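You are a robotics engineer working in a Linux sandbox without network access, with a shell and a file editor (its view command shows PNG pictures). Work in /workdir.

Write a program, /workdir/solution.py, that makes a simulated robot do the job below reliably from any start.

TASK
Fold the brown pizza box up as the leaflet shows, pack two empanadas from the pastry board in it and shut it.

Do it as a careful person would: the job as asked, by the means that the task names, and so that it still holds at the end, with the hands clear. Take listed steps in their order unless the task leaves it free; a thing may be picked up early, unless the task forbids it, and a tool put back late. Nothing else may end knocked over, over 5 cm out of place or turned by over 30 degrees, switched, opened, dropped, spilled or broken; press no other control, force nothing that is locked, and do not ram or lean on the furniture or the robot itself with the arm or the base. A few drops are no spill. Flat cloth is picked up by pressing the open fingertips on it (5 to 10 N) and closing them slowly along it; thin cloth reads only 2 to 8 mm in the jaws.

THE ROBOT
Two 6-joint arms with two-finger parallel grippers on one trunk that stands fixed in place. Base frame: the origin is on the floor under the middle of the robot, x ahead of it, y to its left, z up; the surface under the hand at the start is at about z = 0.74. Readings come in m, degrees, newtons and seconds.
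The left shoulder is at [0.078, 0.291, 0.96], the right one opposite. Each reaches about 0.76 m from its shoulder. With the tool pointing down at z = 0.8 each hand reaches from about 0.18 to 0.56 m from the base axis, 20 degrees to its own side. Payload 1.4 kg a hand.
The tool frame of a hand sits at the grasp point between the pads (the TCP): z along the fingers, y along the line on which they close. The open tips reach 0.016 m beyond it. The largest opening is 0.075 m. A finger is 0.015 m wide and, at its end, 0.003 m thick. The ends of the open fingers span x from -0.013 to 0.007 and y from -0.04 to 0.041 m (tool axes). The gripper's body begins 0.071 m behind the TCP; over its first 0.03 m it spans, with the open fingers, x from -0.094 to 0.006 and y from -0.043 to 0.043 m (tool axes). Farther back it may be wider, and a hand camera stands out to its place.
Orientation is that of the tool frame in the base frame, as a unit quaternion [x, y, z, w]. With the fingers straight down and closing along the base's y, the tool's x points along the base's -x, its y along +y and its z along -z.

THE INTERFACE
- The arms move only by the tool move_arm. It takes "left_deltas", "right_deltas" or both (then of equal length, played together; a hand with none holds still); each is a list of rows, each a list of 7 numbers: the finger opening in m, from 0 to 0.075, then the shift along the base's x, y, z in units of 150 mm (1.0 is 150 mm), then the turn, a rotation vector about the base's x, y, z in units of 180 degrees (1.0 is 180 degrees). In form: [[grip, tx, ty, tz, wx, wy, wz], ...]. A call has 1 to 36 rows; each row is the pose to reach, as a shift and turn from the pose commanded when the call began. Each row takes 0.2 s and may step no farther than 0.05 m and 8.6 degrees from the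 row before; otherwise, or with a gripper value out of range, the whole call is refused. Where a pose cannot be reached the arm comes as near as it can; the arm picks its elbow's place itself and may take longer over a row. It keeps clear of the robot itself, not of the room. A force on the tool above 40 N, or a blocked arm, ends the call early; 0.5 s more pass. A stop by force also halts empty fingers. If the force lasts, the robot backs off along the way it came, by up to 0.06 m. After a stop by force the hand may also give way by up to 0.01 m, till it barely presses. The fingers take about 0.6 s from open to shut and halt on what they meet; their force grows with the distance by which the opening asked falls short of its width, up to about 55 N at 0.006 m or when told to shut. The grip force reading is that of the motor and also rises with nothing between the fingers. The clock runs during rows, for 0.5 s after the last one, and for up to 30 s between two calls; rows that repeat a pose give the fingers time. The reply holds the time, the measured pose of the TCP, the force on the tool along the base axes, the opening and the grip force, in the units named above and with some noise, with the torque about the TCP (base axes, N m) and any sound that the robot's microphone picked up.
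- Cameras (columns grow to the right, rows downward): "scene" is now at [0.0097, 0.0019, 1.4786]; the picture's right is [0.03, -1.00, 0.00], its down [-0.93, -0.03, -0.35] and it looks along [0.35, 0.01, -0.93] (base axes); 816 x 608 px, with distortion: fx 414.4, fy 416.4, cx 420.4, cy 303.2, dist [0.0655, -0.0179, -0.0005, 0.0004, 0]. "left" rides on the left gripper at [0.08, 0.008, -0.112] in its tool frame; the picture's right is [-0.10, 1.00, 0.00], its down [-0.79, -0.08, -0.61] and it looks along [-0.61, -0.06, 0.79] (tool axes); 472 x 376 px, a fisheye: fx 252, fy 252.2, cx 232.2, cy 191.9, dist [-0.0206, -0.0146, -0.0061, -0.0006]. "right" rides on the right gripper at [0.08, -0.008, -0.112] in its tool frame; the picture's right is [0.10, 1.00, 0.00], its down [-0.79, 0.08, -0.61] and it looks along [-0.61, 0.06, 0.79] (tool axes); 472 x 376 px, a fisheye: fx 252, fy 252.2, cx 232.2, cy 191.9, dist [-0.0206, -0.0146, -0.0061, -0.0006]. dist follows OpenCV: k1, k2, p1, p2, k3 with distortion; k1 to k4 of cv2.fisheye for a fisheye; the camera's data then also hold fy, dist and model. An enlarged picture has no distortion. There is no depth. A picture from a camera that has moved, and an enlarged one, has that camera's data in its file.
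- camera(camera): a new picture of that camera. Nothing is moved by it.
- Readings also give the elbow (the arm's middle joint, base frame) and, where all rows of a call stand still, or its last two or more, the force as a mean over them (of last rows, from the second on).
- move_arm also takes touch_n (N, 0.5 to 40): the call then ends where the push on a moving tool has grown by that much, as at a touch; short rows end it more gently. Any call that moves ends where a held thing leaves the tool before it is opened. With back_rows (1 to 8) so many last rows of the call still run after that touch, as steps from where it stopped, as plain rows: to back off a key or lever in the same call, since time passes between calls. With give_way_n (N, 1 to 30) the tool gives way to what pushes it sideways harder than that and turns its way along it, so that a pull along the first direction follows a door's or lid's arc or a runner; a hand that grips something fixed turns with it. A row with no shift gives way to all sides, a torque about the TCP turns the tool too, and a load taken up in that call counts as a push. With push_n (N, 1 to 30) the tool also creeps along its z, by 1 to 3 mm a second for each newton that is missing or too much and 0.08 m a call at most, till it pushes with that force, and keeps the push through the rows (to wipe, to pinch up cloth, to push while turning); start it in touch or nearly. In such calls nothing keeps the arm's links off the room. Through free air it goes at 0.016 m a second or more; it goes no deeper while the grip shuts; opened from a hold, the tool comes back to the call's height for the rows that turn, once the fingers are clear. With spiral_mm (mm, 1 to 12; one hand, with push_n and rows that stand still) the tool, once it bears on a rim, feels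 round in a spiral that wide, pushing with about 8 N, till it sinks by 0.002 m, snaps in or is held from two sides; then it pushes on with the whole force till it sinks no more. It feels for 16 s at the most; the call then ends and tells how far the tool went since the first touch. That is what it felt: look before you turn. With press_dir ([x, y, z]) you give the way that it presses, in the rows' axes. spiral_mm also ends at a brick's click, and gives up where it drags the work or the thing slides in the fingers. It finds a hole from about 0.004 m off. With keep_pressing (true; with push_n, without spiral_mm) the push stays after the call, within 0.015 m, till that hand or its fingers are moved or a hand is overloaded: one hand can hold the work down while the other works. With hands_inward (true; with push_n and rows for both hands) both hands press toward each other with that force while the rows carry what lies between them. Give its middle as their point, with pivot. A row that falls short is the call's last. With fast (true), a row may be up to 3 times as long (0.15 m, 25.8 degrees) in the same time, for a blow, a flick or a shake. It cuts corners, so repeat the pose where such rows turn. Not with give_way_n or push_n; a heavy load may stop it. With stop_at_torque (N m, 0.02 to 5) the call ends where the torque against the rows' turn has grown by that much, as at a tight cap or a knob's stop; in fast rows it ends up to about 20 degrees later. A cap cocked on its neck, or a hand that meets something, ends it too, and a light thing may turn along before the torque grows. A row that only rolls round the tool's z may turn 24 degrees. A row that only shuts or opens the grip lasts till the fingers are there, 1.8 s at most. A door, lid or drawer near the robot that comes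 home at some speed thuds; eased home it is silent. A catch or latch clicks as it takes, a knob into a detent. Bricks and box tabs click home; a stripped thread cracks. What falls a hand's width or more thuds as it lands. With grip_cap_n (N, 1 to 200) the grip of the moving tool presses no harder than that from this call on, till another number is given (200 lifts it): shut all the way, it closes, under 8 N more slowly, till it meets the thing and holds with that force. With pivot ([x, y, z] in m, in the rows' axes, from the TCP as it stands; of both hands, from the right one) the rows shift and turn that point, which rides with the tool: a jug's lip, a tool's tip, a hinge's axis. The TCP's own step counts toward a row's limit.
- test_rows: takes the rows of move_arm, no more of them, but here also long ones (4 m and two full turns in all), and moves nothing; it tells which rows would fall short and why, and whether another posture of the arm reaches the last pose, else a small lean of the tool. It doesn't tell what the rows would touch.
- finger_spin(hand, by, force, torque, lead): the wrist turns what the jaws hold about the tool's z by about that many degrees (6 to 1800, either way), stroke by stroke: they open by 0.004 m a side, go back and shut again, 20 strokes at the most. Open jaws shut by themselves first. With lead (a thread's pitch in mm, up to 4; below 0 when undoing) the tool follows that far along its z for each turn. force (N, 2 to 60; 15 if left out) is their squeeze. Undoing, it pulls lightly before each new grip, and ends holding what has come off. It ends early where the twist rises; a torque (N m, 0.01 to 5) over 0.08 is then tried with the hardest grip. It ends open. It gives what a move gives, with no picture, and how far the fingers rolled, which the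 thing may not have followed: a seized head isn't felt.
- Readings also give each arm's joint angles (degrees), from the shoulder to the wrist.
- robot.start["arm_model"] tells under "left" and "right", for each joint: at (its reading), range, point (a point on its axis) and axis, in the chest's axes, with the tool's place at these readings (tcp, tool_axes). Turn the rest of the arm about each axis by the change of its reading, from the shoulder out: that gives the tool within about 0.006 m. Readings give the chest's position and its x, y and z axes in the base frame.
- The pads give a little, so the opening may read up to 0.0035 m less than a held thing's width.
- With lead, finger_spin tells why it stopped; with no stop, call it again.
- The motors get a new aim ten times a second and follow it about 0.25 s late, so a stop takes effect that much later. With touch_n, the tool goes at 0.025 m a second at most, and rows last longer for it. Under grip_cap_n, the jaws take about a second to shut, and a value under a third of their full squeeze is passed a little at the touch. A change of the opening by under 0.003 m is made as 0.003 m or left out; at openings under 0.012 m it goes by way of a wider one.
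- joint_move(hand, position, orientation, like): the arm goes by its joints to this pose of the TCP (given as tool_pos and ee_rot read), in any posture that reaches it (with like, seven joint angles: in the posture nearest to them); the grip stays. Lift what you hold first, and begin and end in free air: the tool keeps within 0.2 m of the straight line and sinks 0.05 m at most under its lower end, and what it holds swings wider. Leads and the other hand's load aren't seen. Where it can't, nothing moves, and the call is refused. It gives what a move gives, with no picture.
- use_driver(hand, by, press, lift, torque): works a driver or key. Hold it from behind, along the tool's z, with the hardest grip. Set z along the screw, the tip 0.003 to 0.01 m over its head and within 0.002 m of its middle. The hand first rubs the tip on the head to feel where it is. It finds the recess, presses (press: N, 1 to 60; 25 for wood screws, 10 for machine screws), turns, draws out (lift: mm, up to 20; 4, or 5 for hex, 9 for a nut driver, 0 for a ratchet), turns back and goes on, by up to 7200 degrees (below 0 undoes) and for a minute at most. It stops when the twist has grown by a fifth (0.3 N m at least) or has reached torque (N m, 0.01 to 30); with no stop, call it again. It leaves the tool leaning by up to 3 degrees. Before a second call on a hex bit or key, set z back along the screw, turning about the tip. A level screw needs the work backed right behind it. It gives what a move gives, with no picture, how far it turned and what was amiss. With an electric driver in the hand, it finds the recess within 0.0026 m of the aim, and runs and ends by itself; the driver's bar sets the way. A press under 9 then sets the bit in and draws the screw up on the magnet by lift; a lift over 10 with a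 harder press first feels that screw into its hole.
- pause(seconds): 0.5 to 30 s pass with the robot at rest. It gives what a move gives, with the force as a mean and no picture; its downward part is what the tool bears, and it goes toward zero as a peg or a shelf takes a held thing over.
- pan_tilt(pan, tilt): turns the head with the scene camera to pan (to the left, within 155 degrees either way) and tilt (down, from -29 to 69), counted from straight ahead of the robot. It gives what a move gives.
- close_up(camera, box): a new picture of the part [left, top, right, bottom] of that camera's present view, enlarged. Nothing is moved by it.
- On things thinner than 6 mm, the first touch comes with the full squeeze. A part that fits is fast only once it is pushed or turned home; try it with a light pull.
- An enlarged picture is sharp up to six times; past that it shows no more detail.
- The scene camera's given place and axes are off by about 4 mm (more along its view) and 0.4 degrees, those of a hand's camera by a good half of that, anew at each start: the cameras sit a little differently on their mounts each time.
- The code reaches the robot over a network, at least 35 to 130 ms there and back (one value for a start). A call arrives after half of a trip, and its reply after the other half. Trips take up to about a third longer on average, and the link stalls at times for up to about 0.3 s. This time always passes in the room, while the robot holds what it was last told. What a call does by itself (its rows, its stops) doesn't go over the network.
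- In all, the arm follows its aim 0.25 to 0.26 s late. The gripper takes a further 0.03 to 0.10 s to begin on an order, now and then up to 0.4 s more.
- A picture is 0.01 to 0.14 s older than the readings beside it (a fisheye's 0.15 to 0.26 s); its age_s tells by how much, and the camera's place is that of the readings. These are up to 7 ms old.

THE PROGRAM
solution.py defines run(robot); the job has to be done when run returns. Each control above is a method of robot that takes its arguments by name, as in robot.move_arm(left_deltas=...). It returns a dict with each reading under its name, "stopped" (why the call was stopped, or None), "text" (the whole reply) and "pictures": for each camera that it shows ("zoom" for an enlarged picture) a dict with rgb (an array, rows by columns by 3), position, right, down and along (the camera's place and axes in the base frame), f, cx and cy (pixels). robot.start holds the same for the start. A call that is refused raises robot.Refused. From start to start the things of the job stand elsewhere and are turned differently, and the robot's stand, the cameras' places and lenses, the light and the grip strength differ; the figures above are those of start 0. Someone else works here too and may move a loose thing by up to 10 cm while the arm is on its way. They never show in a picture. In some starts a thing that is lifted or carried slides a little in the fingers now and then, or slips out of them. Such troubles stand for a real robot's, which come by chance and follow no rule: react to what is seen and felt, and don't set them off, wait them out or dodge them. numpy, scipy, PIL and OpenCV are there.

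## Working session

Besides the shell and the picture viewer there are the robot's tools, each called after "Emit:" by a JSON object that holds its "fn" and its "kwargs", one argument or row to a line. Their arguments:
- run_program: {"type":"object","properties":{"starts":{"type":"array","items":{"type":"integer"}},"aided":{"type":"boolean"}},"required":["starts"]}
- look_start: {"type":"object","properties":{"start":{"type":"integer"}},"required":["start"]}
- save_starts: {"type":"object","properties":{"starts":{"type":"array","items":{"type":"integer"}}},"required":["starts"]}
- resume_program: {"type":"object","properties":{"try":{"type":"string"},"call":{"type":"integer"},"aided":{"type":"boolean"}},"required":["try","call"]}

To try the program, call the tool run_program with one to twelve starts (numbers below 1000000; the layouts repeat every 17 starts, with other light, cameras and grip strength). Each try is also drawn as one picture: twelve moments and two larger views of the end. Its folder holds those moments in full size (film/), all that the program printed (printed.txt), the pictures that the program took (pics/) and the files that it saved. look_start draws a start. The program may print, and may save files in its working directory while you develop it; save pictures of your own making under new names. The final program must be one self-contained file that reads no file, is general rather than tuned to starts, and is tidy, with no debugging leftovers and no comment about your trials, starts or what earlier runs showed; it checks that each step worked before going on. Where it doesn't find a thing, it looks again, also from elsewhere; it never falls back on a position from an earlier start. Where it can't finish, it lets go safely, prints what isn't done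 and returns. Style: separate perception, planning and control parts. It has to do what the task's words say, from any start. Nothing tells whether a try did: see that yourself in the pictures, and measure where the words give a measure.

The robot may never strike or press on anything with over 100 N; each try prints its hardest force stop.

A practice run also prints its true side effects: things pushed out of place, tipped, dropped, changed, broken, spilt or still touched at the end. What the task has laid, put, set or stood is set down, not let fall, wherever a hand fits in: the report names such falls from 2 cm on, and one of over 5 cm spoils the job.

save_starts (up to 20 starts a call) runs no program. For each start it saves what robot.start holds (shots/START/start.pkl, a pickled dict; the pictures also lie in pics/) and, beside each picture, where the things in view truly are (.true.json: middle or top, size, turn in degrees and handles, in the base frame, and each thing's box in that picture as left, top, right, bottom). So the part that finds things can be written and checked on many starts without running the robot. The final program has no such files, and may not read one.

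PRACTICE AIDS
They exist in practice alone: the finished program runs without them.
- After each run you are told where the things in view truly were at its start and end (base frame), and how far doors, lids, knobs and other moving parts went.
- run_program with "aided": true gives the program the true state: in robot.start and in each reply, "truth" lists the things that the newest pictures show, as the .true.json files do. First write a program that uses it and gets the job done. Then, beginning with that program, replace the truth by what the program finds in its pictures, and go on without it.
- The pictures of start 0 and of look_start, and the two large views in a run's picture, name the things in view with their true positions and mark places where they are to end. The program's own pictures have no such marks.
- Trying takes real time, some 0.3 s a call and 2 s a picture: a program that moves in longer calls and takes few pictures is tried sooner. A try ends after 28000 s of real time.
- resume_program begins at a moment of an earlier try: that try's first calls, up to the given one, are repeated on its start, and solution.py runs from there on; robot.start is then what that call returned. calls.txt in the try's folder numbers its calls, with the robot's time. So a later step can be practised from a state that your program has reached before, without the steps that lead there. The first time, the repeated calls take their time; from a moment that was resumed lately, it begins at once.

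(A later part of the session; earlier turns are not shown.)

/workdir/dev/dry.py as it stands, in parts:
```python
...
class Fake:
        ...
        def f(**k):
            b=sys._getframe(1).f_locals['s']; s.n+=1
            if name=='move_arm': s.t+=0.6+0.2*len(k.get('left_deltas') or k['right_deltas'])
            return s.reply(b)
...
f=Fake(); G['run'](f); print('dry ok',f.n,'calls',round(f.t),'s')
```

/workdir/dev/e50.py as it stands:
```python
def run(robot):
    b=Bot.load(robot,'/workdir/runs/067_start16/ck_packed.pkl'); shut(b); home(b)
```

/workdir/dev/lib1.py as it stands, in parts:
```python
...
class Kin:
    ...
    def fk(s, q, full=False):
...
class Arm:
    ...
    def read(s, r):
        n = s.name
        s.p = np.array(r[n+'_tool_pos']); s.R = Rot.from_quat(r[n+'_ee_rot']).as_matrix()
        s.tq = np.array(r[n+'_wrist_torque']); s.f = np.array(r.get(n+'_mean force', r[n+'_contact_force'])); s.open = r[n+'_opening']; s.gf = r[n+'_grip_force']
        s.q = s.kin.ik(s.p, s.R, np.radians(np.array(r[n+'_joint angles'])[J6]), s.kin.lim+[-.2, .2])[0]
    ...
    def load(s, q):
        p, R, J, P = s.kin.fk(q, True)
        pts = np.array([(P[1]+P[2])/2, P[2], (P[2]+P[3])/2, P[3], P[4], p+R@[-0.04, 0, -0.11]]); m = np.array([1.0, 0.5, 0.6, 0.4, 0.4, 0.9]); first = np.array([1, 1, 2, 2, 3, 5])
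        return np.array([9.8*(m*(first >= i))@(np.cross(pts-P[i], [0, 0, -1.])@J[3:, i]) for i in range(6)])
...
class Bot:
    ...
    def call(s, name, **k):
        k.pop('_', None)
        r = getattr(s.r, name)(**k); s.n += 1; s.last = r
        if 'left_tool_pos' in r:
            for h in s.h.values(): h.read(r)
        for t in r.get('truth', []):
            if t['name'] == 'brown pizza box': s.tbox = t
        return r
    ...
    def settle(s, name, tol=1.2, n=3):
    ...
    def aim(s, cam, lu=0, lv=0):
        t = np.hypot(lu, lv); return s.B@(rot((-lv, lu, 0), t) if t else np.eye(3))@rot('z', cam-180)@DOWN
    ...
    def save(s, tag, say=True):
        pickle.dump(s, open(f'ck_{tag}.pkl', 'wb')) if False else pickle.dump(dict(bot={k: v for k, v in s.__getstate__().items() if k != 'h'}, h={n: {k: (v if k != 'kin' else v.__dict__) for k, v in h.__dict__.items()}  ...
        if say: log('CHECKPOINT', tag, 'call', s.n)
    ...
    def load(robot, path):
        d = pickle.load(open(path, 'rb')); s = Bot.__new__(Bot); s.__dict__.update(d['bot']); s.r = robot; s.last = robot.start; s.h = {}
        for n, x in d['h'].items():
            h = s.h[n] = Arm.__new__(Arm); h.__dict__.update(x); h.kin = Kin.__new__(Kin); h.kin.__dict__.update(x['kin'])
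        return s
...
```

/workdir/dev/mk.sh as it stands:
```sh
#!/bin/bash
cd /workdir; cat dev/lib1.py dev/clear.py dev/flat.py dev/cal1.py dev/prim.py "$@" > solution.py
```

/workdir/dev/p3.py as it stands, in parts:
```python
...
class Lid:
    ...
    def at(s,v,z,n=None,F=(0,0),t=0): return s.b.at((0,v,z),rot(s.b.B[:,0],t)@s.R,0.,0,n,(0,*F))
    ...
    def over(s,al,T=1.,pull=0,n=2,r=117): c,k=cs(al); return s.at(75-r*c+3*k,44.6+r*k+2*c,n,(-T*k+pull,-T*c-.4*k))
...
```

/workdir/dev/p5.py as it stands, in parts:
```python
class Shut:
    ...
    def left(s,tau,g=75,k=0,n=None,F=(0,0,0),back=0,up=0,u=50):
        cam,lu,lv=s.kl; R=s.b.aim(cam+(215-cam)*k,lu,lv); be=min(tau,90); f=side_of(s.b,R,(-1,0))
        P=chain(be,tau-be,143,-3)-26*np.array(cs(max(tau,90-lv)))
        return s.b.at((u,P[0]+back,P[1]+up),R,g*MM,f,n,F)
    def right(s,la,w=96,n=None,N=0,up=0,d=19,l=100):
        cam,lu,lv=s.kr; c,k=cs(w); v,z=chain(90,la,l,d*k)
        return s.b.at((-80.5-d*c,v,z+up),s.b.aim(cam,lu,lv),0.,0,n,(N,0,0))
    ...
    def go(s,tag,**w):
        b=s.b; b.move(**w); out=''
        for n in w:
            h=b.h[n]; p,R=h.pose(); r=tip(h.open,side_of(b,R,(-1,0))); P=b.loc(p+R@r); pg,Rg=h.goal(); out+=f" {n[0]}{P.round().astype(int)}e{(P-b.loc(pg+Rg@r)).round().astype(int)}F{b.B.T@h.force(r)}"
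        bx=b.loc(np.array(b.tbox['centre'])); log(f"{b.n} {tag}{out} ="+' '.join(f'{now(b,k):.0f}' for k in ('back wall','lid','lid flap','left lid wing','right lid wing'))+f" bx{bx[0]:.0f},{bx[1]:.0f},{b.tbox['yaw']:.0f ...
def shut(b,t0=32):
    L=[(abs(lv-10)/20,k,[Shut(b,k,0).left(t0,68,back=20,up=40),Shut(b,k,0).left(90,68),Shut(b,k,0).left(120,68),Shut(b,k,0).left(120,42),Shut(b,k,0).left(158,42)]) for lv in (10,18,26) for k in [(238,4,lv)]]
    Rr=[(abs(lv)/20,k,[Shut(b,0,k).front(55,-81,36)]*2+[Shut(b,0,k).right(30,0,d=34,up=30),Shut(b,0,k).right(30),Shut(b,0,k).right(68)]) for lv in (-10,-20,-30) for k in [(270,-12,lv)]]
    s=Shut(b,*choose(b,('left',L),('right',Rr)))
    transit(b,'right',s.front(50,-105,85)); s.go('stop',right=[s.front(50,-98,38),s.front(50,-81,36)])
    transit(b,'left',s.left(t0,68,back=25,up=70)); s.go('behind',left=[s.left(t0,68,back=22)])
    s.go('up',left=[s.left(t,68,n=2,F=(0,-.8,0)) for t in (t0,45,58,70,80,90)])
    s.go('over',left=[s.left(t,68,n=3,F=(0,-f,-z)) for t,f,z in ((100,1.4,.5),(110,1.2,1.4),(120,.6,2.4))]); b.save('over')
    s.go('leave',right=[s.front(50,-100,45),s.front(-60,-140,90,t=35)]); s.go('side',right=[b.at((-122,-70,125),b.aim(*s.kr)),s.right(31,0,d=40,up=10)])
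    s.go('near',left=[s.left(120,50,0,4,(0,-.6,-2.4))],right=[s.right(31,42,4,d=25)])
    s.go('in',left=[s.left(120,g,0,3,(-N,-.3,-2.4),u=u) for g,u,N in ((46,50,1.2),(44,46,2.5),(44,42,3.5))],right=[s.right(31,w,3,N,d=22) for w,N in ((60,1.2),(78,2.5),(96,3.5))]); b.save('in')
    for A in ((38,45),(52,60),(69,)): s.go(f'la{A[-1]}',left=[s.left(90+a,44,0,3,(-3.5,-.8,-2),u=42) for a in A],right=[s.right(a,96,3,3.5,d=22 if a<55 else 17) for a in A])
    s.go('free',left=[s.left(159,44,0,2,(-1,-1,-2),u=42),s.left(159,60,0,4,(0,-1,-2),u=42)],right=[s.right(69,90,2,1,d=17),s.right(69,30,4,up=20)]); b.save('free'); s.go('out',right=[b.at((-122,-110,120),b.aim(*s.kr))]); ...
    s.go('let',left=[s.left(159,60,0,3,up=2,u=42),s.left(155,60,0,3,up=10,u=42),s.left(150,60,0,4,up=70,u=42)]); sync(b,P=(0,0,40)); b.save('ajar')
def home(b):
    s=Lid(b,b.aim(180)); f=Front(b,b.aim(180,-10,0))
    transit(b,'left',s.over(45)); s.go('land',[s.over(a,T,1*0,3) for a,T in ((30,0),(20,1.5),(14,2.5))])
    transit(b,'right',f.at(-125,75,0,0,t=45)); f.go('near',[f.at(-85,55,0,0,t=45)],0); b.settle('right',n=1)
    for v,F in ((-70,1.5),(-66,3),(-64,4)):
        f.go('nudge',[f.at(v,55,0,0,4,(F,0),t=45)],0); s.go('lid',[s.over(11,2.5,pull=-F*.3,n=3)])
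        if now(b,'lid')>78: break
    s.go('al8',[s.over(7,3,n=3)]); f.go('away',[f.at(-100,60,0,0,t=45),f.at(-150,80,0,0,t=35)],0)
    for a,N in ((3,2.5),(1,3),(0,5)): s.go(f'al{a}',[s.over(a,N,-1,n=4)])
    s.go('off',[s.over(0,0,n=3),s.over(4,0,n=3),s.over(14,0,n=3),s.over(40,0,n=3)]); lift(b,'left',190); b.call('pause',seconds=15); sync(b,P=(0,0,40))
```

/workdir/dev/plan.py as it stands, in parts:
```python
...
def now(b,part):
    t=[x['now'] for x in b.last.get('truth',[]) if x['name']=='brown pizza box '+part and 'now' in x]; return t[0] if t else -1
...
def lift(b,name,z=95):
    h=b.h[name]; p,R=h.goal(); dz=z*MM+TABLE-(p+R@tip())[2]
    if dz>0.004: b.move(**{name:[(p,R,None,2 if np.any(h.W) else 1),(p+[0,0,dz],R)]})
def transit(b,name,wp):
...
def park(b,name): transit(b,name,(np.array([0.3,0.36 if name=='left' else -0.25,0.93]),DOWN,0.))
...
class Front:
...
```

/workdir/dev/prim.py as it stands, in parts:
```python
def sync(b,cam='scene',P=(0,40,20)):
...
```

View /workdir/runs/068_start16/film.png

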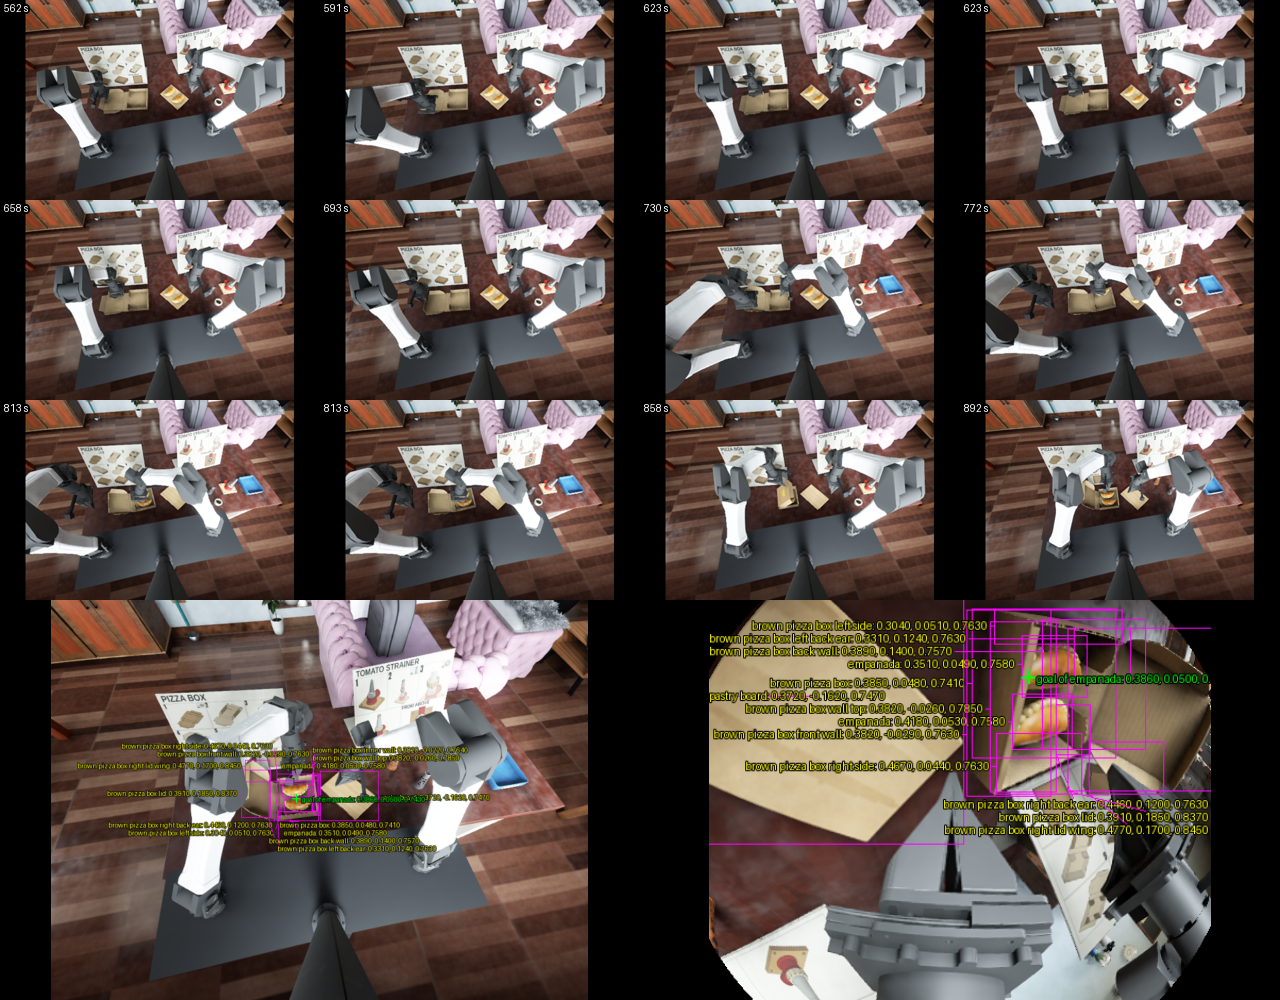

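```bash
cd /workdir; python3 - <<'E'
s=open('dev/p5.py').read()
a=s.index("    s.go('in',left"); b=s.index('def home(')
new='''    tuck(b,s)
def tuck(b,s,Q=7.5):
    s.go('in',left=[s.left(120,g,0,3,(-N,-.3,-2.4),u=u) for g,u,N in ((46,50,1.5),(46,46,3.5),(46,42,5.5),(46,40,Q))],right=[s.right(31,w,3,N,d=22) for w,N in ((60,1.5),(72,3.5),(84,5.5),(96,Q))]); b.save('in')
    for A in ((38,45),(52,60),(69,)):
        q=Q if A[0]<45 else 5 if A[0]<60 else 2
        s.go(f'la{A[-1]}',left=[s.left(90+a,46,0,3,(-q,-.8,-2),u=40) for a in A],right=[s.right(a,96,3,q,d=22 if a<55 else 17) for a in A])
        if now(b,'lid')<A[-1]-12 and 'DRY' not in globals(): raise RuntimeError('jam')
    s.go('free',left=[s.left(159,46,0,2,(-1,-1,-2),u=40),s.left(159,62,0,4,(0,-1,-2),u=40)],right=[s.right(69,90,2,1,d=17),s.right(69,30,4,up=20)]); b.save('free'); s.go('out',right=[b.at((-122,-110,120),b.aim(*s.kr))]); park(b,'right')
    s.go('let',left=[s.left(159,62,0,3,up=2,u=40),s.left(155,62,0,3,up=10,u=40),s.left(150,62,0,4,up=60,u=40)]); sync(b,P=(0,0,40)); b.save('ajar')
    if now(b,'lid')<55 and 'DRY' not in globals(): raise RuntimeError('sprang')
'''
s=s[:a]+new+s[b:]
s=s.replace("lift(b,'left',190); ","")
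open('dev/p5.py','w').write(s)
open('dev/e50.py','w').write('''def run(robot):
    b=Bot.load(robot,'/workdir/runs/068_start16/ck_400.pkl'); tuck(b,Shut(b,(238,4,10),(270,-12,-10))); home(b)
''')
E
bash dev/mk.sh dev/plan.py dev/p2.py dev/p3.py dev/p4.py dev/p5.py dev/e50.py; python3 dev/dry.py 16 2>&1 | tail -20
```

```text
call 416 clear 18 row 3/4
call 417 clear 18 row 0/3
call 418 clear 16 row 3/4
call 419 clear 16 row 0/3
call 420 clear 12 row 2/3
dry ok 27 calls 45 s
```

Emit:
{"fn": "resume_program", "kwargs": {
  "try": "runs/068_start16",
  "call": 400,
  "aided": true
}}

```text
start 16: the program ran to its end; ended at 907 s after 28 calls; force stops 0; side effects: none; picture: runs/069_start16/film.png
truly, at the start (base frame, m): brown pizza box middle [0.387, 0.152, 0.741], turned -6.0 degrees; empanada middle [0.333, -0.188, 0.769], turned 117.0 degrees; brown pizza box inside top [0.387, 0.153, 0.743], turned -6.0 degrees; empanada middle [0.41, -0.136, 0.769], turned 129.0 degrees; pastry board middle [0.372, -0.162, 0.747], turned 124.0 degrees; brown pizza box left side middle [0.285, 0.163, 0.741], turned to 0.0 degrees (shut 90.0, open 0.0); brown pizza box left front ear middle [0.274, 0.063, 0.741], turned to -0.0 degrees (shut 90.0, open 0.0); brown pizza box front wall middle [0.377, 0.054, 0.741], turned to -0.0 degrees (shut 90.0, open 0.0); brown pizza box wall top middle [0.374, 0.029, 0.741], turned to -0.0 degrees (shut 90.0, open 0.0); brown pizza box inner wall middle [0.372, 0.005, 0.741], turned to 0.0 degrees (shut 90.0, open 0.0); brown pizza box left back ear middle [0.295, 0.26, 0.741], turned to 0.0 degrees (shut 90.0, open 0.0); brown pizza box back wall middle [0.398, 0.249, 0.741], turned to -0.0 degrees (shut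 90.0, open 0.0); brown pizza box right side middle [0.49, 0.141, 0.741], turned to 0.0 degrees (shut 90.0, open 0.0); brown pizza box right front ear middle [0.479, 0.041, 0.741], turned to -0.0 degrees (shut 90.0, open 0.0); brown pizza box right back ear middle [0.5, 0.238, 0.741], turned to 0.0 degrees (shut 90.0, open 0.0); brown pizza box left lid wing middle [0.315, 0.354, 0.741], turned to 0.0 degrees (shut 90.0, open 0.0)
truly, at the end (base frame, m): brown pizza box middle [0.386, 0.088, 0.741], turned 9.0 degrees; empanada middle [0.419, 0.099, 0.758], turned 98.0 degrees; brown pizza box inside top [0.386, 0.09, 0.743], turned 9.0 degrees; empanada middle [0.353, 0.082, 0.758], turned 98.0 degrees; brown pizza box lid middle [0.385, 0.096, 0.802], turned to 76.3 degrees (shut 90.0, open 0.0); brown pizza box lid flap middle [0.396, 0.023, 0.803], turned to 90.6 degrees (shut 90.0, open 0.0); brown pizza box wall top middle [0.398, 0.015, 0.785], turned to 86.6 degrees (shut 90.0, open 0.0); brown pizza box front wall middle [0.398, 0.012, 0.763], turned to 89.3 degrees (shut 90.0, open 0.0); brown pizza box inner wall middle [0.397, 0.019, 0.764], turned to 92.5 degrees (shut 90.0, open 0.0); brown pizza box right lid wing middle [0.463, 0.101, 0.787], turned to 86.8 degrees (shut 90.0, open 0.0); brown pizza box left front ear middle [0.344, 0.007, 0.763], turned to 89.5 degrees (shut 90.0, open 0.0); brown pizza box left lid wing middle [0.309, 0.077, 0.787], turned to 87.0 degrees (shut 90.0, open 0.0); pastry board middle [0.372, -0.162, 0.747], turned 124.0 degrees; brown pizza box right side middle [0.467, 0.101, 0.763], turned to 88.9 degrees (shut 90.0, open 0.0); brown pizza box back wall middle [0.374, 0.164, 0.763], turned to 89.3 degrees (shut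 90.0, open 0.0); brown pizza box left side middle [0.305, 0.075, 0.763], turned to 89.3 degrees (shut 90.0, open 0.0)
truly, parts that move: brown pizza box left side turns from 90 (shut) to 0 (open) degrees: 0 at the start, 0 to 89.5 on the way, 89.3 at the end; brown pizza box left front ear turns from 90 (shut) to 0 (open) degrees: -0 at the start, -0 to 90.1 on the way, 89.5 at the end; brown pizza box front wall turns from 90 (shut) to 0 (open) degrees: -0 at the start, -0 to 90.6 on the way, 89.3 at the end; brown pizza box wall top turns from 90 (shut) to 0 (open) degrees: -0 at the start, -0 to 86.6 on the way, 86.6 at the end; brown pizza box inner wall turns from 90 (shut) to 0 (open) degrees: 0 at the start, 0 to 92.5 on the way, 92.5 at the end; brown pizza box left back ear turns from 90 (shut) to 0 (open) degrees: 0 at the start, 0 to 90.1 on the way, 90 at the end; brown pizza box back wall turns from 90 (shut) to 0 (open) degrees: -0 at the start, -0 to 90.6 on the way, 89.3 at the end; brown pizza box right side turns from 90 (shut) to 0 (open) degrees: 0 at the start, 0 to 89 on the way, 88.9 at the end
```

```bash
cd /workdir; cat runs/069*/log.txt | cut -c1-200
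```

```text
401 in l[ 31  18 146]e[-8 -3 -1]F[-6.5  0.5 -1.3] r[-76  12 119]e[2 5 0]F[ 6.4 -1.2  0.8] =91 33 90 82 98 bx3,2,7
CHECKPOINT in call 401
402 la45 l[ 28  -4 129]e[-11  -1  -1]F[-6.1 -0.4 -1.4] r[-77  -4 102]e[1 5 2]F[ 6.8 -0.6 -0.1] =91 46 90 85 98 bx3,2,7
403 la60 l[ 24 -21 109]e[-15   1   3]F[-3.3 -1.1 -3. ] r[-81 -16  76]e[-2  3 -4]F[ 4.3 -0.7  1.8] =91 63 90 87 87 bx3,5,9
404 la69 l[ 25 -27  98]e[-13   4   8]F[-0.5 -2.1 -5.1] r[-82 -20  63]e[-3  3 -2]F[ 2.1 -0.7  0.7] =91 71 90 87 87 bx5,6,10
405 free l[ 33 -34  85]e[-7 -2 -4]F[ 0.9  0.  -0.2] r[-99 -16  91]e[-2  4 -1]F[-0.6 -0.5  0.4] =91 71 90 87 87 bx1,4,9
CHECKPOINT free call 405
406 out r[-125 -111  117]e[-3 -1 -3]F[-0.6 -0.5  1.7] =91 71 90 87 87 bx1,4,9
408 let l[ 43 -25 166]e[ 2 -2  0]F[-0.3  0.3  0. ] =91 71 90 87 87 bx1,4,9
409 sync [386.  88. 740.] 9.0 BW=90.6 FW=89.3 IW=92.5 LFE=89.5 LLW=87.0 lid=71.4 LF=90.4 RBE=90.0 RLW=86.8 RS=89.0 WT=86.5 |[0 0 1]9,0
CHECKPOINT ajar call 409
411 land -37,77 F-1.0,-3.3 o0/42 =90.6 74.9 90.4 87.1 86.9 bx0,0,0
413 near -83,53 F-0.5,0.9 o0/16 =89.3 86.5 92.5 89 89 90 -1
415 nudge -73,56 F2.9,-0.7 o0/16 =89.3 86.5 92.5 89 89 90 -1
416 lid -38,76 F-1.8,-5.5 o0/42 =90.4 75.1 90.3 87.1 86.8 bx0,0,0
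417 nudge -71,55 F5.3,-1.2 o0/15 =90.6 86.5 92.5 89 89 90 -1
418 lid -38,76 F-2.3,-5.5 o0/42 =90.0 75.5 92.0 87.1 86.8 bx0,0,0
419 nudge -70,55 F6.5,-1.4 o0/16 =90.6 86.5 92.5 89 89 90 -1
420 lid -37,76 F-2.6,-5.5 o0/42 =89.7 75.8 92.9 87.1 86.8 bx0,0,0
421 al8 -37,76 F-2.0,-8.8 o0/43 =89.5 76.0 93.1 87.1 86.8 bx0,0,0
422 away -152,76 F-0.3,0.8 o0/16 =89.3 86.6 92.5 89 89 90 -1
423 al3 -37,75 F-3.3,-11.4 o0/42 =89.4 76.2 91.1 87.0 86.8 bx0,0,0
424 al1 -38,75 F-3.5,-13.4 o0/43 =89.4 76.2 91.0 87.0 86.8 bx0,0,0
425 al0 -37,74 F-3.7,-16.0 o0/42 =89.4 76.3 90.8 87.0 86.8 bx0,0,0
426 off -13,123 F-0.3,-0.9 o0/43 =89.3 76.3 90.6 87.0 86.8 bx0,0,0
428 sync [386.  88. 740.] 9.0 BW=89.3 FW=89.3 IW=92.5 LFE=89.5 LLW=87.0 LS=89.3 lid=76.3 LF=90.6 RLW=86.8 RS=88.9 WT=86.6 |[0 0 1]9,0
```

```bash
cd /workdir; python3 - <<'E'
s=open('dev/p5.py').read()
b=s.index('def home(')
s=s[:b]+'''def home(b,r=45):
    s=Lid(b,b.aim(180,0,10)); f=Front(b,b.aim(180,-10,0))
    transit(b,'left',s.over(60,r=r)); s.go('land',[s.over(a,T,0,3,r) for a,T in ((30,0),(19,3),(15,6))])
    s.go('land',[s.over(15,10,0,3,r)]); s.go('ease',[s.over(15,3.5,-1,3,r)])
    transit(b,'right',f.at(-125,75,0,0,t=45)); f.go('near',[f.at(-85,56,0,0,t=45)],0); b.settle('right',n=1)
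    for v,F in ((-70,1.5),(-66,3),(-64,4)):
        f.go('nudge',[f.at(v,56,0,0,4,(F,0),t=45)],0); s.go('lid',[s.over(15,3.5,pull=-F*.6,n=3,r=r)])
    s.go('al8',[s.over(10,7,-2,3,r)]); s.go('al8',[s.over(8,10,-2,3,r)]); f.go('away',[f.at(-100,60,0,0,t=45),f.at(-150,80,0,0,t=35)],0)
    for a,N in ((3,10),(0,14),(0,20)): s.go(f'al{a}',[s.over(a,N,-1,4,r)])
    s.go('off',[s.over(0,0,0,3,r),s.over(10,0,0,3,r),s.at(30,120)]); b.call('pause',seconds=30); park(b,'left'); park(b,'right'); sync(b,P=(0,0,40))
'''
open('dev/p5.py','w').write(s)
open('dev/e50.py','w').write('''def run(robot):
    b=Bot.load(robot,'/workdir/runs/069_start16/ck_ajar.pkl'); home(b)
''')
E
bash dev/mk.sh dev/plan.py dev/p2.py dev/p3.py dev/p4.py dev/p5.py dev/e50.py; python3 dev/dry.py 16 2>&1 | tail -20
```

```text
dry ok 24 calls 38 s
```

Emit:
{"fn": "resume_program", "kwargs": {
  "try": "runs/069_start16",
  "call": 409,
  "aided": true
}}

```text
start 16: the program ran to its end; ended at 933 s after 25 calls; force stops 0; side effects: none; picture: runs/070_start16/film.png
truly, at the start (base frame, m): brown pizza box middle [0.387, 0.152, 0.741], turned -6.0 degrees; empanada middle [0.333, -0.188, 0.769], turned 117.0 degrees; brown pizza box inside top [0.387, 0.153, 0.743], turned -6.0 degrees; empanada middle [0.41, -0.136, 0.769], turned 129.0 degrees; pastry board middle [0.372, -0.162, 0.747], turned 124.0 degrees; brown pizza box left side middle [0.285, 0.163, 0.741], turned to 0.0 degrees (shut 90.0, open 0.0); brown pizza box left front ear middle [0.274, 0.063, 0.741], turned to -0.0 degrees (shut 90.0, open 0.0); brown pizza box front wall middle [0.377, 0.054, 0.741], turned to -0.0 degrees (shut 90.0, open 0.0); brown pizza box wall top middle [0.374, 0.029,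 0.741], turned to -0.0 degrees (shut 90.0, open 0.0); brown pizza box inner wall middle [0.372, 0.005, 0.741], turned to 0.0 degrees (shut 90.0, open 0.0); brown pizza box left back ear middle [0.295, 0.26, 0.741], turned to 0.0 degrees (shut 90.0, open 0.0); brown pizza box back wall middle [0.398, 0.249, 0.741], turned to -0.0 degrees (shut 90.0, open 0.0); brown pizza box right side middle [0.49, 0.141, 0.741], turned to 0.0 degrees (shut 90.0, open 0.0); brown pizza box right front ear middle [0.479, 0.041, 0.741], turned to -0.0 degrees (shut 90.0, open 0.0); brown pizza box right back ear middle [0.5, 0.238, 0.741], turned to 0.0 degrees (shut 90.0, open 0.0); brown pizza box left lid wing middle [0.315, 0.354, 0.741], turned to 0.0 degrees (shut 90.0, open 0.0)
truly, at the end (base frame, m): brown pizza box middle [0.386, 0.088, 0.741], turned 9.0 degrees; empanada middle [0.419, 0.098, 0.758], turned 98.0 degrees; brown pizza box inside top [0.386, 0.089, 0.743], turned 9.0 degrees; empanada middle [0.353, 0.082, 0.758], turned 98.0 degrees; pastry board middle [0.372, -0.162, 0.747], turned 124.0 degrees; rusty sieve middle [0.47, -0.38, 0.786], turned -90.0 degrees; new sieve middle [0.36, -0.46, 0.786], turned -90.0 degrees; brown pizza box left back ear middle [0.318, 0.151, 0.763], turned to 90.1 degrees (shut 90.0, open 0.0); brown pizza box back wall middle [0.374, 0.163, 0.763], turned to 90.6 degrees (shut 90.0, open 0.0); brown pizza box left front ear middle [0.344, 0.007, 0.763], turned to 89.5 degrees (shut 90.0, open 0.0); ring nut middle [0.26, -0.49, 0.75], turned 180.0 degrees; brown pizza box wall top middle [0.398, 0.015, 0.785], turned to 86.5 degrees (shut 90.0, open 0.0); brown pizza box lid middle [0.385, 0.092, 0.781], turned to 92.1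 degrees (shut 90.0, open 0.0); brown pizza box front wall middle [0.398, 0.012, 0.763], turned to 89.3 degrees (shut 90.0, open 0.0); brown pizza box inner wall middle [0.397, 0.019, 0.764], turned to 92.5 degrees (shut 90.0, open 0.0); brown pizza box left lid wing middle [0.309, 0.078, 0.765], turned to 87.4 degrees (shut 90.0, open 0.0)
truly, parts that move: brown pizza box left side turns from 90 (shut) to 0 (open) degrees: 0 at the start, 0 to 89.5 on the way, 89.4 at the end; brown pizza box left front ear turns from 90 (shut) to 0 (open) degrees: -0 at the start, -0 to 89.5 on the way, 89.5 at the end; brown pizza box front wall turns from 90 (shut) to 0 (open) degrees: -0 at the start, -0 to 89.3 on the way, 89.3 at the end; brown pizza box wall top turns from 90 (shut) to 0 (open) degrees: -0 at the start, -0 to 86.5 on the way, 86.5 at the end; brown pizza box inner wall turns from 90 (shut) to 0 (open) degrees: 0 at the start, 0 to 92.5 on the way, 92.5 at the end; brown pizza box left back ear turns from 90 (shut) to 0 (open) degrees: 0 at the start, 0 to 90.1 on the way, 90.1 at the end; brown pizza box back wall turns from 90 (shut) to 0 (open) degrees: -0 at the start, -0 to 90.6 on the way, 90.6 at the end; brown pizza box right side turns from 90 (shut) to 0 (open) degrees: 0 at the start, 0 to 89.4 on the way, 89.4 at the end
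```

```bash
cd /workdir; cat runs/070*/log.txt | cut -c1-200
```

```text
411 land 35,57 F-1.9,-5.4 o0/42 =90.6 74.9 90.4 87.1 86.8 bx0,0,0
412 land 35,56 F-2.8,-9.0 o0/43 =90.6 74.9 90.4 87.1 86.8 bx0,0,0
413 ease 35,57 F-2.2,-3.1 o0/42 =90.6 74.9 90.4 87.1 86.8 bx0,0,0
415 near -83,54 F-0.5,0.9 o0/16 =89.3 86.5 92.5 -1 89 90 -1
417 nudge -73,56 F2.7,-0.4 o0/15 =89.3 86.5 92.5 -1 89 90 -1
418 lid 35,57 F-2.1,-3.1 o0/42 =90.6 74.9 91.9 87.1 86.8 bx0,0,0
419 nudge -63,57 F1.9,0.9 o0/16 =89.3 86.5 92.5 -1 89 90 -1
420 lid 34,57 F-2.9,-3.1 o0/43 =90.6 75.2 119.3 87.1 86.8 bx0,0,0
421 nudge -59,58 F2.4,1.0 o0/16 =89.3 86.5 92.5 -1 89 90 -1
422 lid 34,57 F-3.5,-3.0 o0/42 =90.6 75.3 130.2 87.0 86.8 bx0,0,0
423 al8 34,57 F-4.0,-8.3 o0/42 =90.6 75.4 130.5 87.0 86.8 bx0,0,0
424 al8 34,54 F-4.2,-11.0 o0/42 =90.6 77.5 134.4 87.1 86.9 bx0,0,0
425 away -151,76 F-0.6,0.9 o0/15 =89.3 86.5 92.5 89 89 -1 -1
426 al3 34,45 F-1.8,-8.3 o0/43 =90.6 90.9 90.4 87.4 87.3 bx0,0,0
427 al0 34,43 F-1.4,-12.9 o0/42 =90.6 92.1 90.4 87.4 87.4 bx0,0,0
428 al0 35,43 F-1.4,-18.7 o0/43 =90.6 92.1 90.3 87.4 87.4 bx0,0,0
429 off 32,117 F-0.2,1.6 o0/42 =90.6 92.1 90.3 87.4 87.4 bx0,0,0
434 sync [386.  88. 740.] 9.0 BW=90.6 FW=89.3 IW=92.5 LBE=90.1 LFE=89.5 lid=92.1 RBE=90.0 WT=86.5 |[0 0 1]9,0
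```

View /workdir/runs/070_start16/film.png

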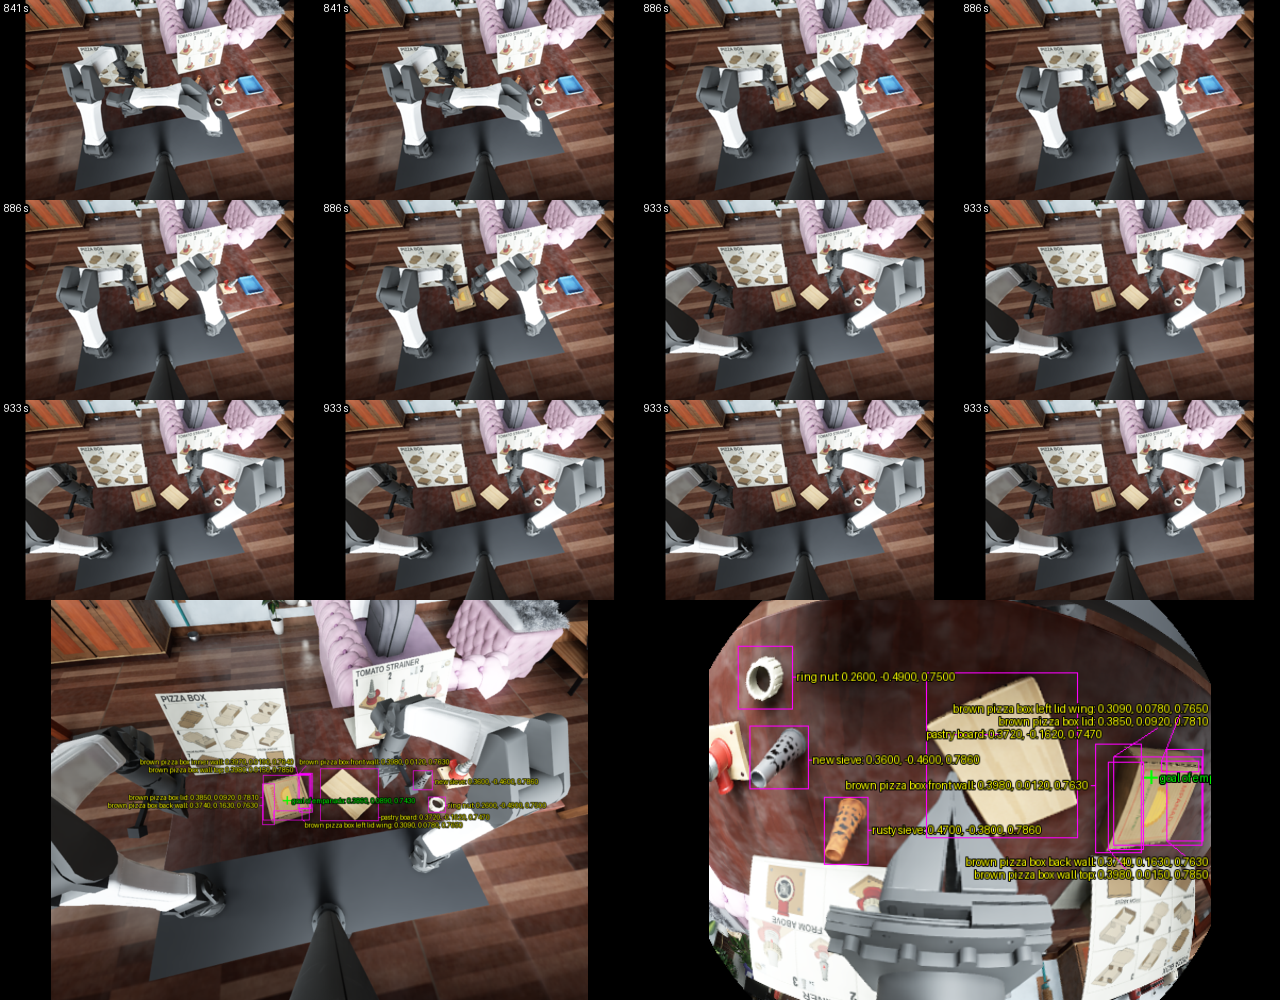

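```bash
cd /workdir; nproc; free -g | head -2; cat dev/top.py; cat dev/dry.py; ls shots/0 shots/0/pics; python3 - <<'E'
import json,glob
for i in range(17):
    names={}
    for f in glob.glob(f'shots/{i}/pics/*.true.json')+glob.glob(f'shots/{i}/*.true.json'):
        d=json.load(open(f)); d=d if isinstance(d,list) else d.get('things',d)
        for t in d:
            if 'pizza' not in t['name'] and 'centre' in t: names[t['name']]=t
    print(i,[(k,round(t['centre'][1],2),round(t['centre'][2]+t['size'][2]/2-.74,2)) for k,t in names.items() if k not in('empanada','pastry board')][:6])
E
```

```text
2
               total        used        free      shared  buff/cache   available
Mem:               3           0           3           0           0           3
import json
for f in ('lib1','flat'): exec(open(f'dev/{f}.py').read())
from PIL import Image
tiles=[]; k=300
for st in range(17):
    s=pickle.load(open(f'shots/{st}/start.pkl','rb')); T={}
    for c in ('left','right','scene'):
        for t in json.load(open(f'shots/{st}/pics/000_{c}.true.json'))['things']: T[t['name']]=t
    X,Y=np.meshgrid(0.85-np.arange(int(0.85*k))/k,0.65-np.arange(int(1.05*k))/k,indexing='ij'); P=np.stack([X,Y,0*X+.74],-1)
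    pic=s['pictures']['scene']; u,v=project(pic,P); im=cv2.remap(pic['rgb'],u.astype('f'),v.astype('f'),cv2.INTER_LINEAR); im=(255*(im/255.)**0.65).astype('u1')
    px=lambda p:(int((0.65-p[1])*k),int((0.85-p[0])*k))
    t=T['brown pizza box']; B=rot('z',t['yaw']); H=[p for p in HALF if p]; O=[np.array(t['centre'])+B@[a*sg/1000,b/1000,0] for sg,L in ((1,H),(-1,H[::-1])) for a,b in L]
    cv2.polylines(im,[np.array([px(p) for p in O])],True,(0,255,0))
    out=f'{st} box {t["centre"][:2]} {t["yaw"]}'
    for n in ('leaflet','pastry board'):
        if n in T:
            l=T[n]; L=rot('z',l['yaw']); C=[np.array(l['centre'])+L@[a*l['size'][0]/2,b*l['size'][1]/2,0] for a,b in ((1,1),(1,-1),(-1,-1),(-1,1))]
            cv2.polylines(im,[np.array([px(p) for p in C])],True,(0,255,255)); out+=f' {n[:4]} {(B.T@(np.array(l["centre"])-t["centre"])*1000)[:2].round()} {l["yaw"]-t["yaw"]:.0f}'
    for y in (.3,-.3): cv2.circle(im,px((.06,y)),int(.57*k),(255,255,0))
    cv2.putText(im,str(st),(3,18),0,0.6,(255,255,255),2); tiles.append(im); print(out)
print(T.keys(), T.get('leaflet'))
while len(tiles)%5: tiles.append(tiles[0]*0)
Image.fromarray(np.vstack([np.hstack(tiles[i:i+5]) for i in range(0,len(tiles),5)])).save('pics/s.png')
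import sys,pickle,json,os,numpy as np
st=int(sys.argv[1]); os.makedirs('/tmp/dry',exist_ok=True); src=open('/workdir/solution.py').read(); os.chdir('/tmp/dry'); open('log.txt','w')
G={}; exec(compile(src,'solution.py','exec'),G); Rot=G['Rot']
start=pickle.load(open(f'/workdir/shots/{st}/start.pkl','rb')); start['truth']=json.load(open(f'/workdir/shots/{st}/pics/000_scene.true.json'))['things']
class Fake:
    Refused=Exception
    def __init__(s): s.start=start; s.t=0; s.n=0
    def reply(s,b):
        r=dict(start); r['text']=''; r['truth']=start['truth']
        for n,h in b.h.items():
            q=h.qd-h.off+G['PLAY']*h.side; p,R=h.kin.fk(q); r[n+'_tool_pos']=p; r[n+'_ee_rot']=Rot.from_matrix(R).as_quat(); r[n+'_joint angles']=np.insert(np.degrees(q),2,0); r[n+'_opening']=h.g if h.g>=0 else 0.066
        r['pictures']=dict(start['pictures'],zoom=start['pictures']['scene']); return r
    def __getattr__(s,name):
        def f(**k):
            b=sys._getframe(1).f_locals['s']; s.n+=1
            if name=='move_arm': s.t+=0.6+0.2*len(k.get('left_deltas') or k['right_deltas'])
            return s.reply(b)
        return f
G['DRY']=True; G['truth']=lambda b,k:(_ for _ in ()).throw(IndexError()); G['observe']=lambda *a,**k:None; G['calibrate']=lambda *a,**k:None; G['DRY']=True
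f=Fake(); G['run'](f); print('dry ok',f.n,'calls',round(f.t),'s')
shots/0:
pics
start.pkl

shots/0/pics:
000_left.json
000_left.png
000_left.true.json
000_right.json
000_right.png
000_right.true.json
000_scene.json
000_scene.png
000_scene.true.json
0 [('rusty sieve', -0.33, 0.09)]
1 [('new sieve', -0.46, 0.09), ('ring nut', -0.49, 0.02)]
2 [('ring nut', -0.54, 0.02), ('new sieve', -0.51, 0.09), ('scrap tray', -0.85, 0.03), ('rusty sieve', -0.43, 0.09)]
3 [('new sieve', -0.46, 0.09), ('ring nut', -0.49, 0.02)]
4 []
5 [('ring nut', -0.49, 0.02), ('new sieve', -0.46, 0.09)]
6 [('ring nut', -0.49, 0.02), ('new sieve', -0.46, 0.09)]
7 [('ring nut', -0.54, 0.02), ('new sieve', -0.51, 0.09), ('rusty sieve', -0.43, 0.09)]
8 [('ring nut', -0.54, 0.02), ('new sieve', -0.51, 0.09), ('rusty sieve', -0.43, 0.09)]
9 [('new sieve', -0.36, 0.09), ('ring nut', -0.39, 0.02)]
10 [('rusty sieve', -0.33, 0.09)]
11 [('ring nut', -0.54, 0.02), ('new sieve', -0.51, 0.09)]
12 [('rusty sieve', -0.38, 0.09)]
13 [('ring nut', -0.44, 0.02), ('new sieve', -0.41, 0.09), ('rusty sieve', -0.33, 0.09), ('scrap tray', -0.75, 0.03)]
14 [('ring nut', -0.49, 0.02), ('new sieve', -0.46, 0.09), ('rusty sieve', -0.38, 0.09)]
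15 [('ring nut', -0.39, 0.02), ('new sieve', -0.36, 0.09), ('rusty sieve', -0.28, 0.09)]
16 []
```

```bash
cd /workdir; python3 dev/top.py | tail -3 | cut -c1-300; python3 - <<'E'
import pickle,numpy as np
exec(open('dev/lib1.py').read())
s=pickle.load(open('shots/16/start.pkl','rb'))
np.set_printoptions(precision=4)
for n in ('left',):
    k=Kin(s,n); print(np.degrees(k.at),np.degrees(k.lim).T); 
    q=k.at.copy(); q[0]=0; q[5]=0; q[4]=90*np.pi/180
    p,R,J,P=k.fk(q,True); print(P,J[3:].T,p,R)
for i in (0,3,5,9): s=pickle.load(open(f'shots/{i}/start.pkl','rb')); print(s['chest position'],s['left_tool_pos'],s['right_tool_pos'],s['head pan, tilt'],s['pictures']['scene']['position'])
E
```

```text
15 box [0.442, 0.24] 3.0
16 box [0.387, 0.152] -6.0 past [  18. -314.] 130
dict_keys(['brown pizza box', 'empanada', 'brown pizza box inside', 'pastry board', 'brown pizza box left side', 'brown pizza box left front ear', 'brown pizza box front wall', 'brown pizza box wall top', 'brown pizza box inner wall', 'brown pizza box left back ear', 'brown pizza box back wall', 'br
[31.75 16.74 82.59 80.61 89.94 30.76] [[-148.  -88.    2.  -88.    2. -118.]
 [ 173.  118.  175.   88.  178.  118.]]
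[[0.0601 0.3    0.919 ]
 [0.0801 0.3    0.9599]
 [0.1561 0.2998 1.2127]
 [0.4076 0.2998 1.2322]
 [0.4472 0.2998 1.1583]
 [0.4078 0.2998 1.1229]] [[ 0.      0.     -1.    ]
 [ 0.0004  1.      0.    ]
 [ 0.0004  1.      0.    ]
 [ 0.0004  1.      0.    ]
 [ 1.     -0.0004  0.0012]
 [-0.0012  0.0001  1.    ]] [0.3639 0.2999 0.9919] [[-1.      0.0004  0.0012]
 [ 0.0004  1.     -0.0001]
 [-0.0012 -0.0001 -1.    ]]
[-0.0001, -0.0, 0.96] [0.3016, 0.1456, 1.0138] [0.3035, -0.1258, 0.9505] [2.0, 69.2] [0.0097 0.0019 1.4786]
[0.0002, -0.0002, 0.9599] [0.359, 0.1667, 0.9498] [0.3215, -0.5264, 0.9523] [6.0, 60.2] [0.0207 0.007  1.4883]
[0.0, 0.0001, 0.9601] [0.3522, 0.4826, 0.9533] [0.3153, -0.2356, 0.9486] [4.4, 52.4] [0.0293 0.0057 1.498 ]
[-0.0, -0.0, 0.96] [0.328, 0.2635, 0.9487] [0.374, -0.4451, 0.9497] [24.2, 68.8] [0.0054 0.0231 1.479 ]
```

View /workdir/pics/s.png

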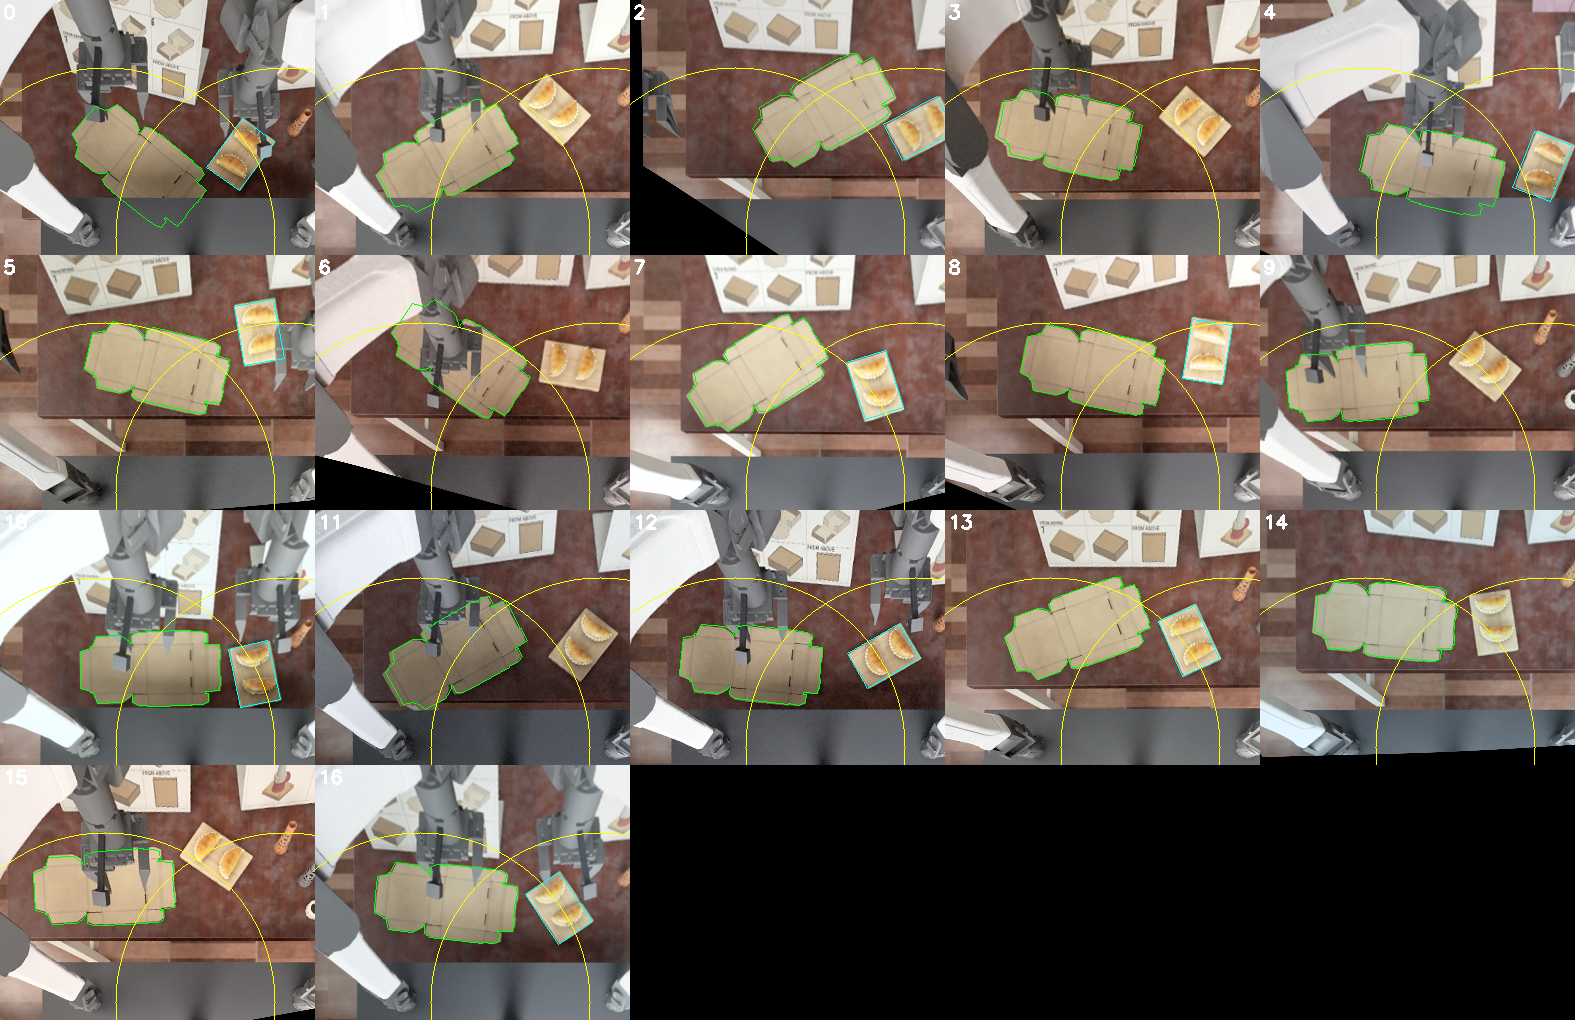

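```bash
cd /workdir; ls runs/067*/pics | grep png | tr '\n' ' '; echo; ls runs/039*/pics runs/037*/pics runs/040*/pics runs/056*/pics runs/069*/pics runs/070*/pics| grep -E "png|:" | tr '\n' ' '; cat runs/067*/pics/$(ls runs/067*/pics | grep zoom.json | head -1) | head -c 700
```

```text
314_zoom.png 325_zoom.png 327_zoom.png 330_left.png 340_zoom.png 352_zoom.png 364_zoom.png 365_zoom.png 377_zoom.png 396_zoom.png 402_right.png 403_scene.png 404_zoom.png 407_right.png 414_right.png 422_right.png 425_right.png 433_right.png 441_right.png 444_zoom.png 463_zoom.png 479_zoom.png 
runs/037_start16/pics: 035_left.png 051_left.png 067_left.png 082_left.png 095_left.png 108_left.png 119_zoom.png runs/039_start16/pics: 120_zoom.png 171_left.png 231_right.png 246_zoom.png 249_zoom.png 251_right.png runs/040_start16/pics: 233_right.png runs/056_start16/pics: 281_zoom.png 285_left.png 299_zoom.png 315_zoom.png runs/069_start16/pics: 467_zoom.png 486_zoom.png runs/070_start16/pics: 468_zoom.png 495_zoom.png {"position": [0.0146, -0.0111, 1.4833], "right": [-0.1808, -0.9835, 0.0], "down": [-0.8889, 0.1634, -0.4279], "along": [0.4209, -0.0774, -0.9038], "f": 1318.0, "cx": 1096.9, "cy": 265.4, "age_s": 0.029}
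```

```bash
cd /workdir; python3 - <<'E'
from PIL import Image
fs=['runs/037_start16/pics/119_zoom.png','runs/067_start16/pics/377_zoom.png','runs/067_start16/pics/444_zoom.png','runs/039_start16/pics/231_right.png']
S=Image.new('RGB',(1400,1044))
for i,f in enumerate(fs): S.paste(Image.open(f).convert('RGB').resize((700,522)),(i%2*700,i//2*522))
S.save('pics/s.png')
E
```

```text
(no output)
```

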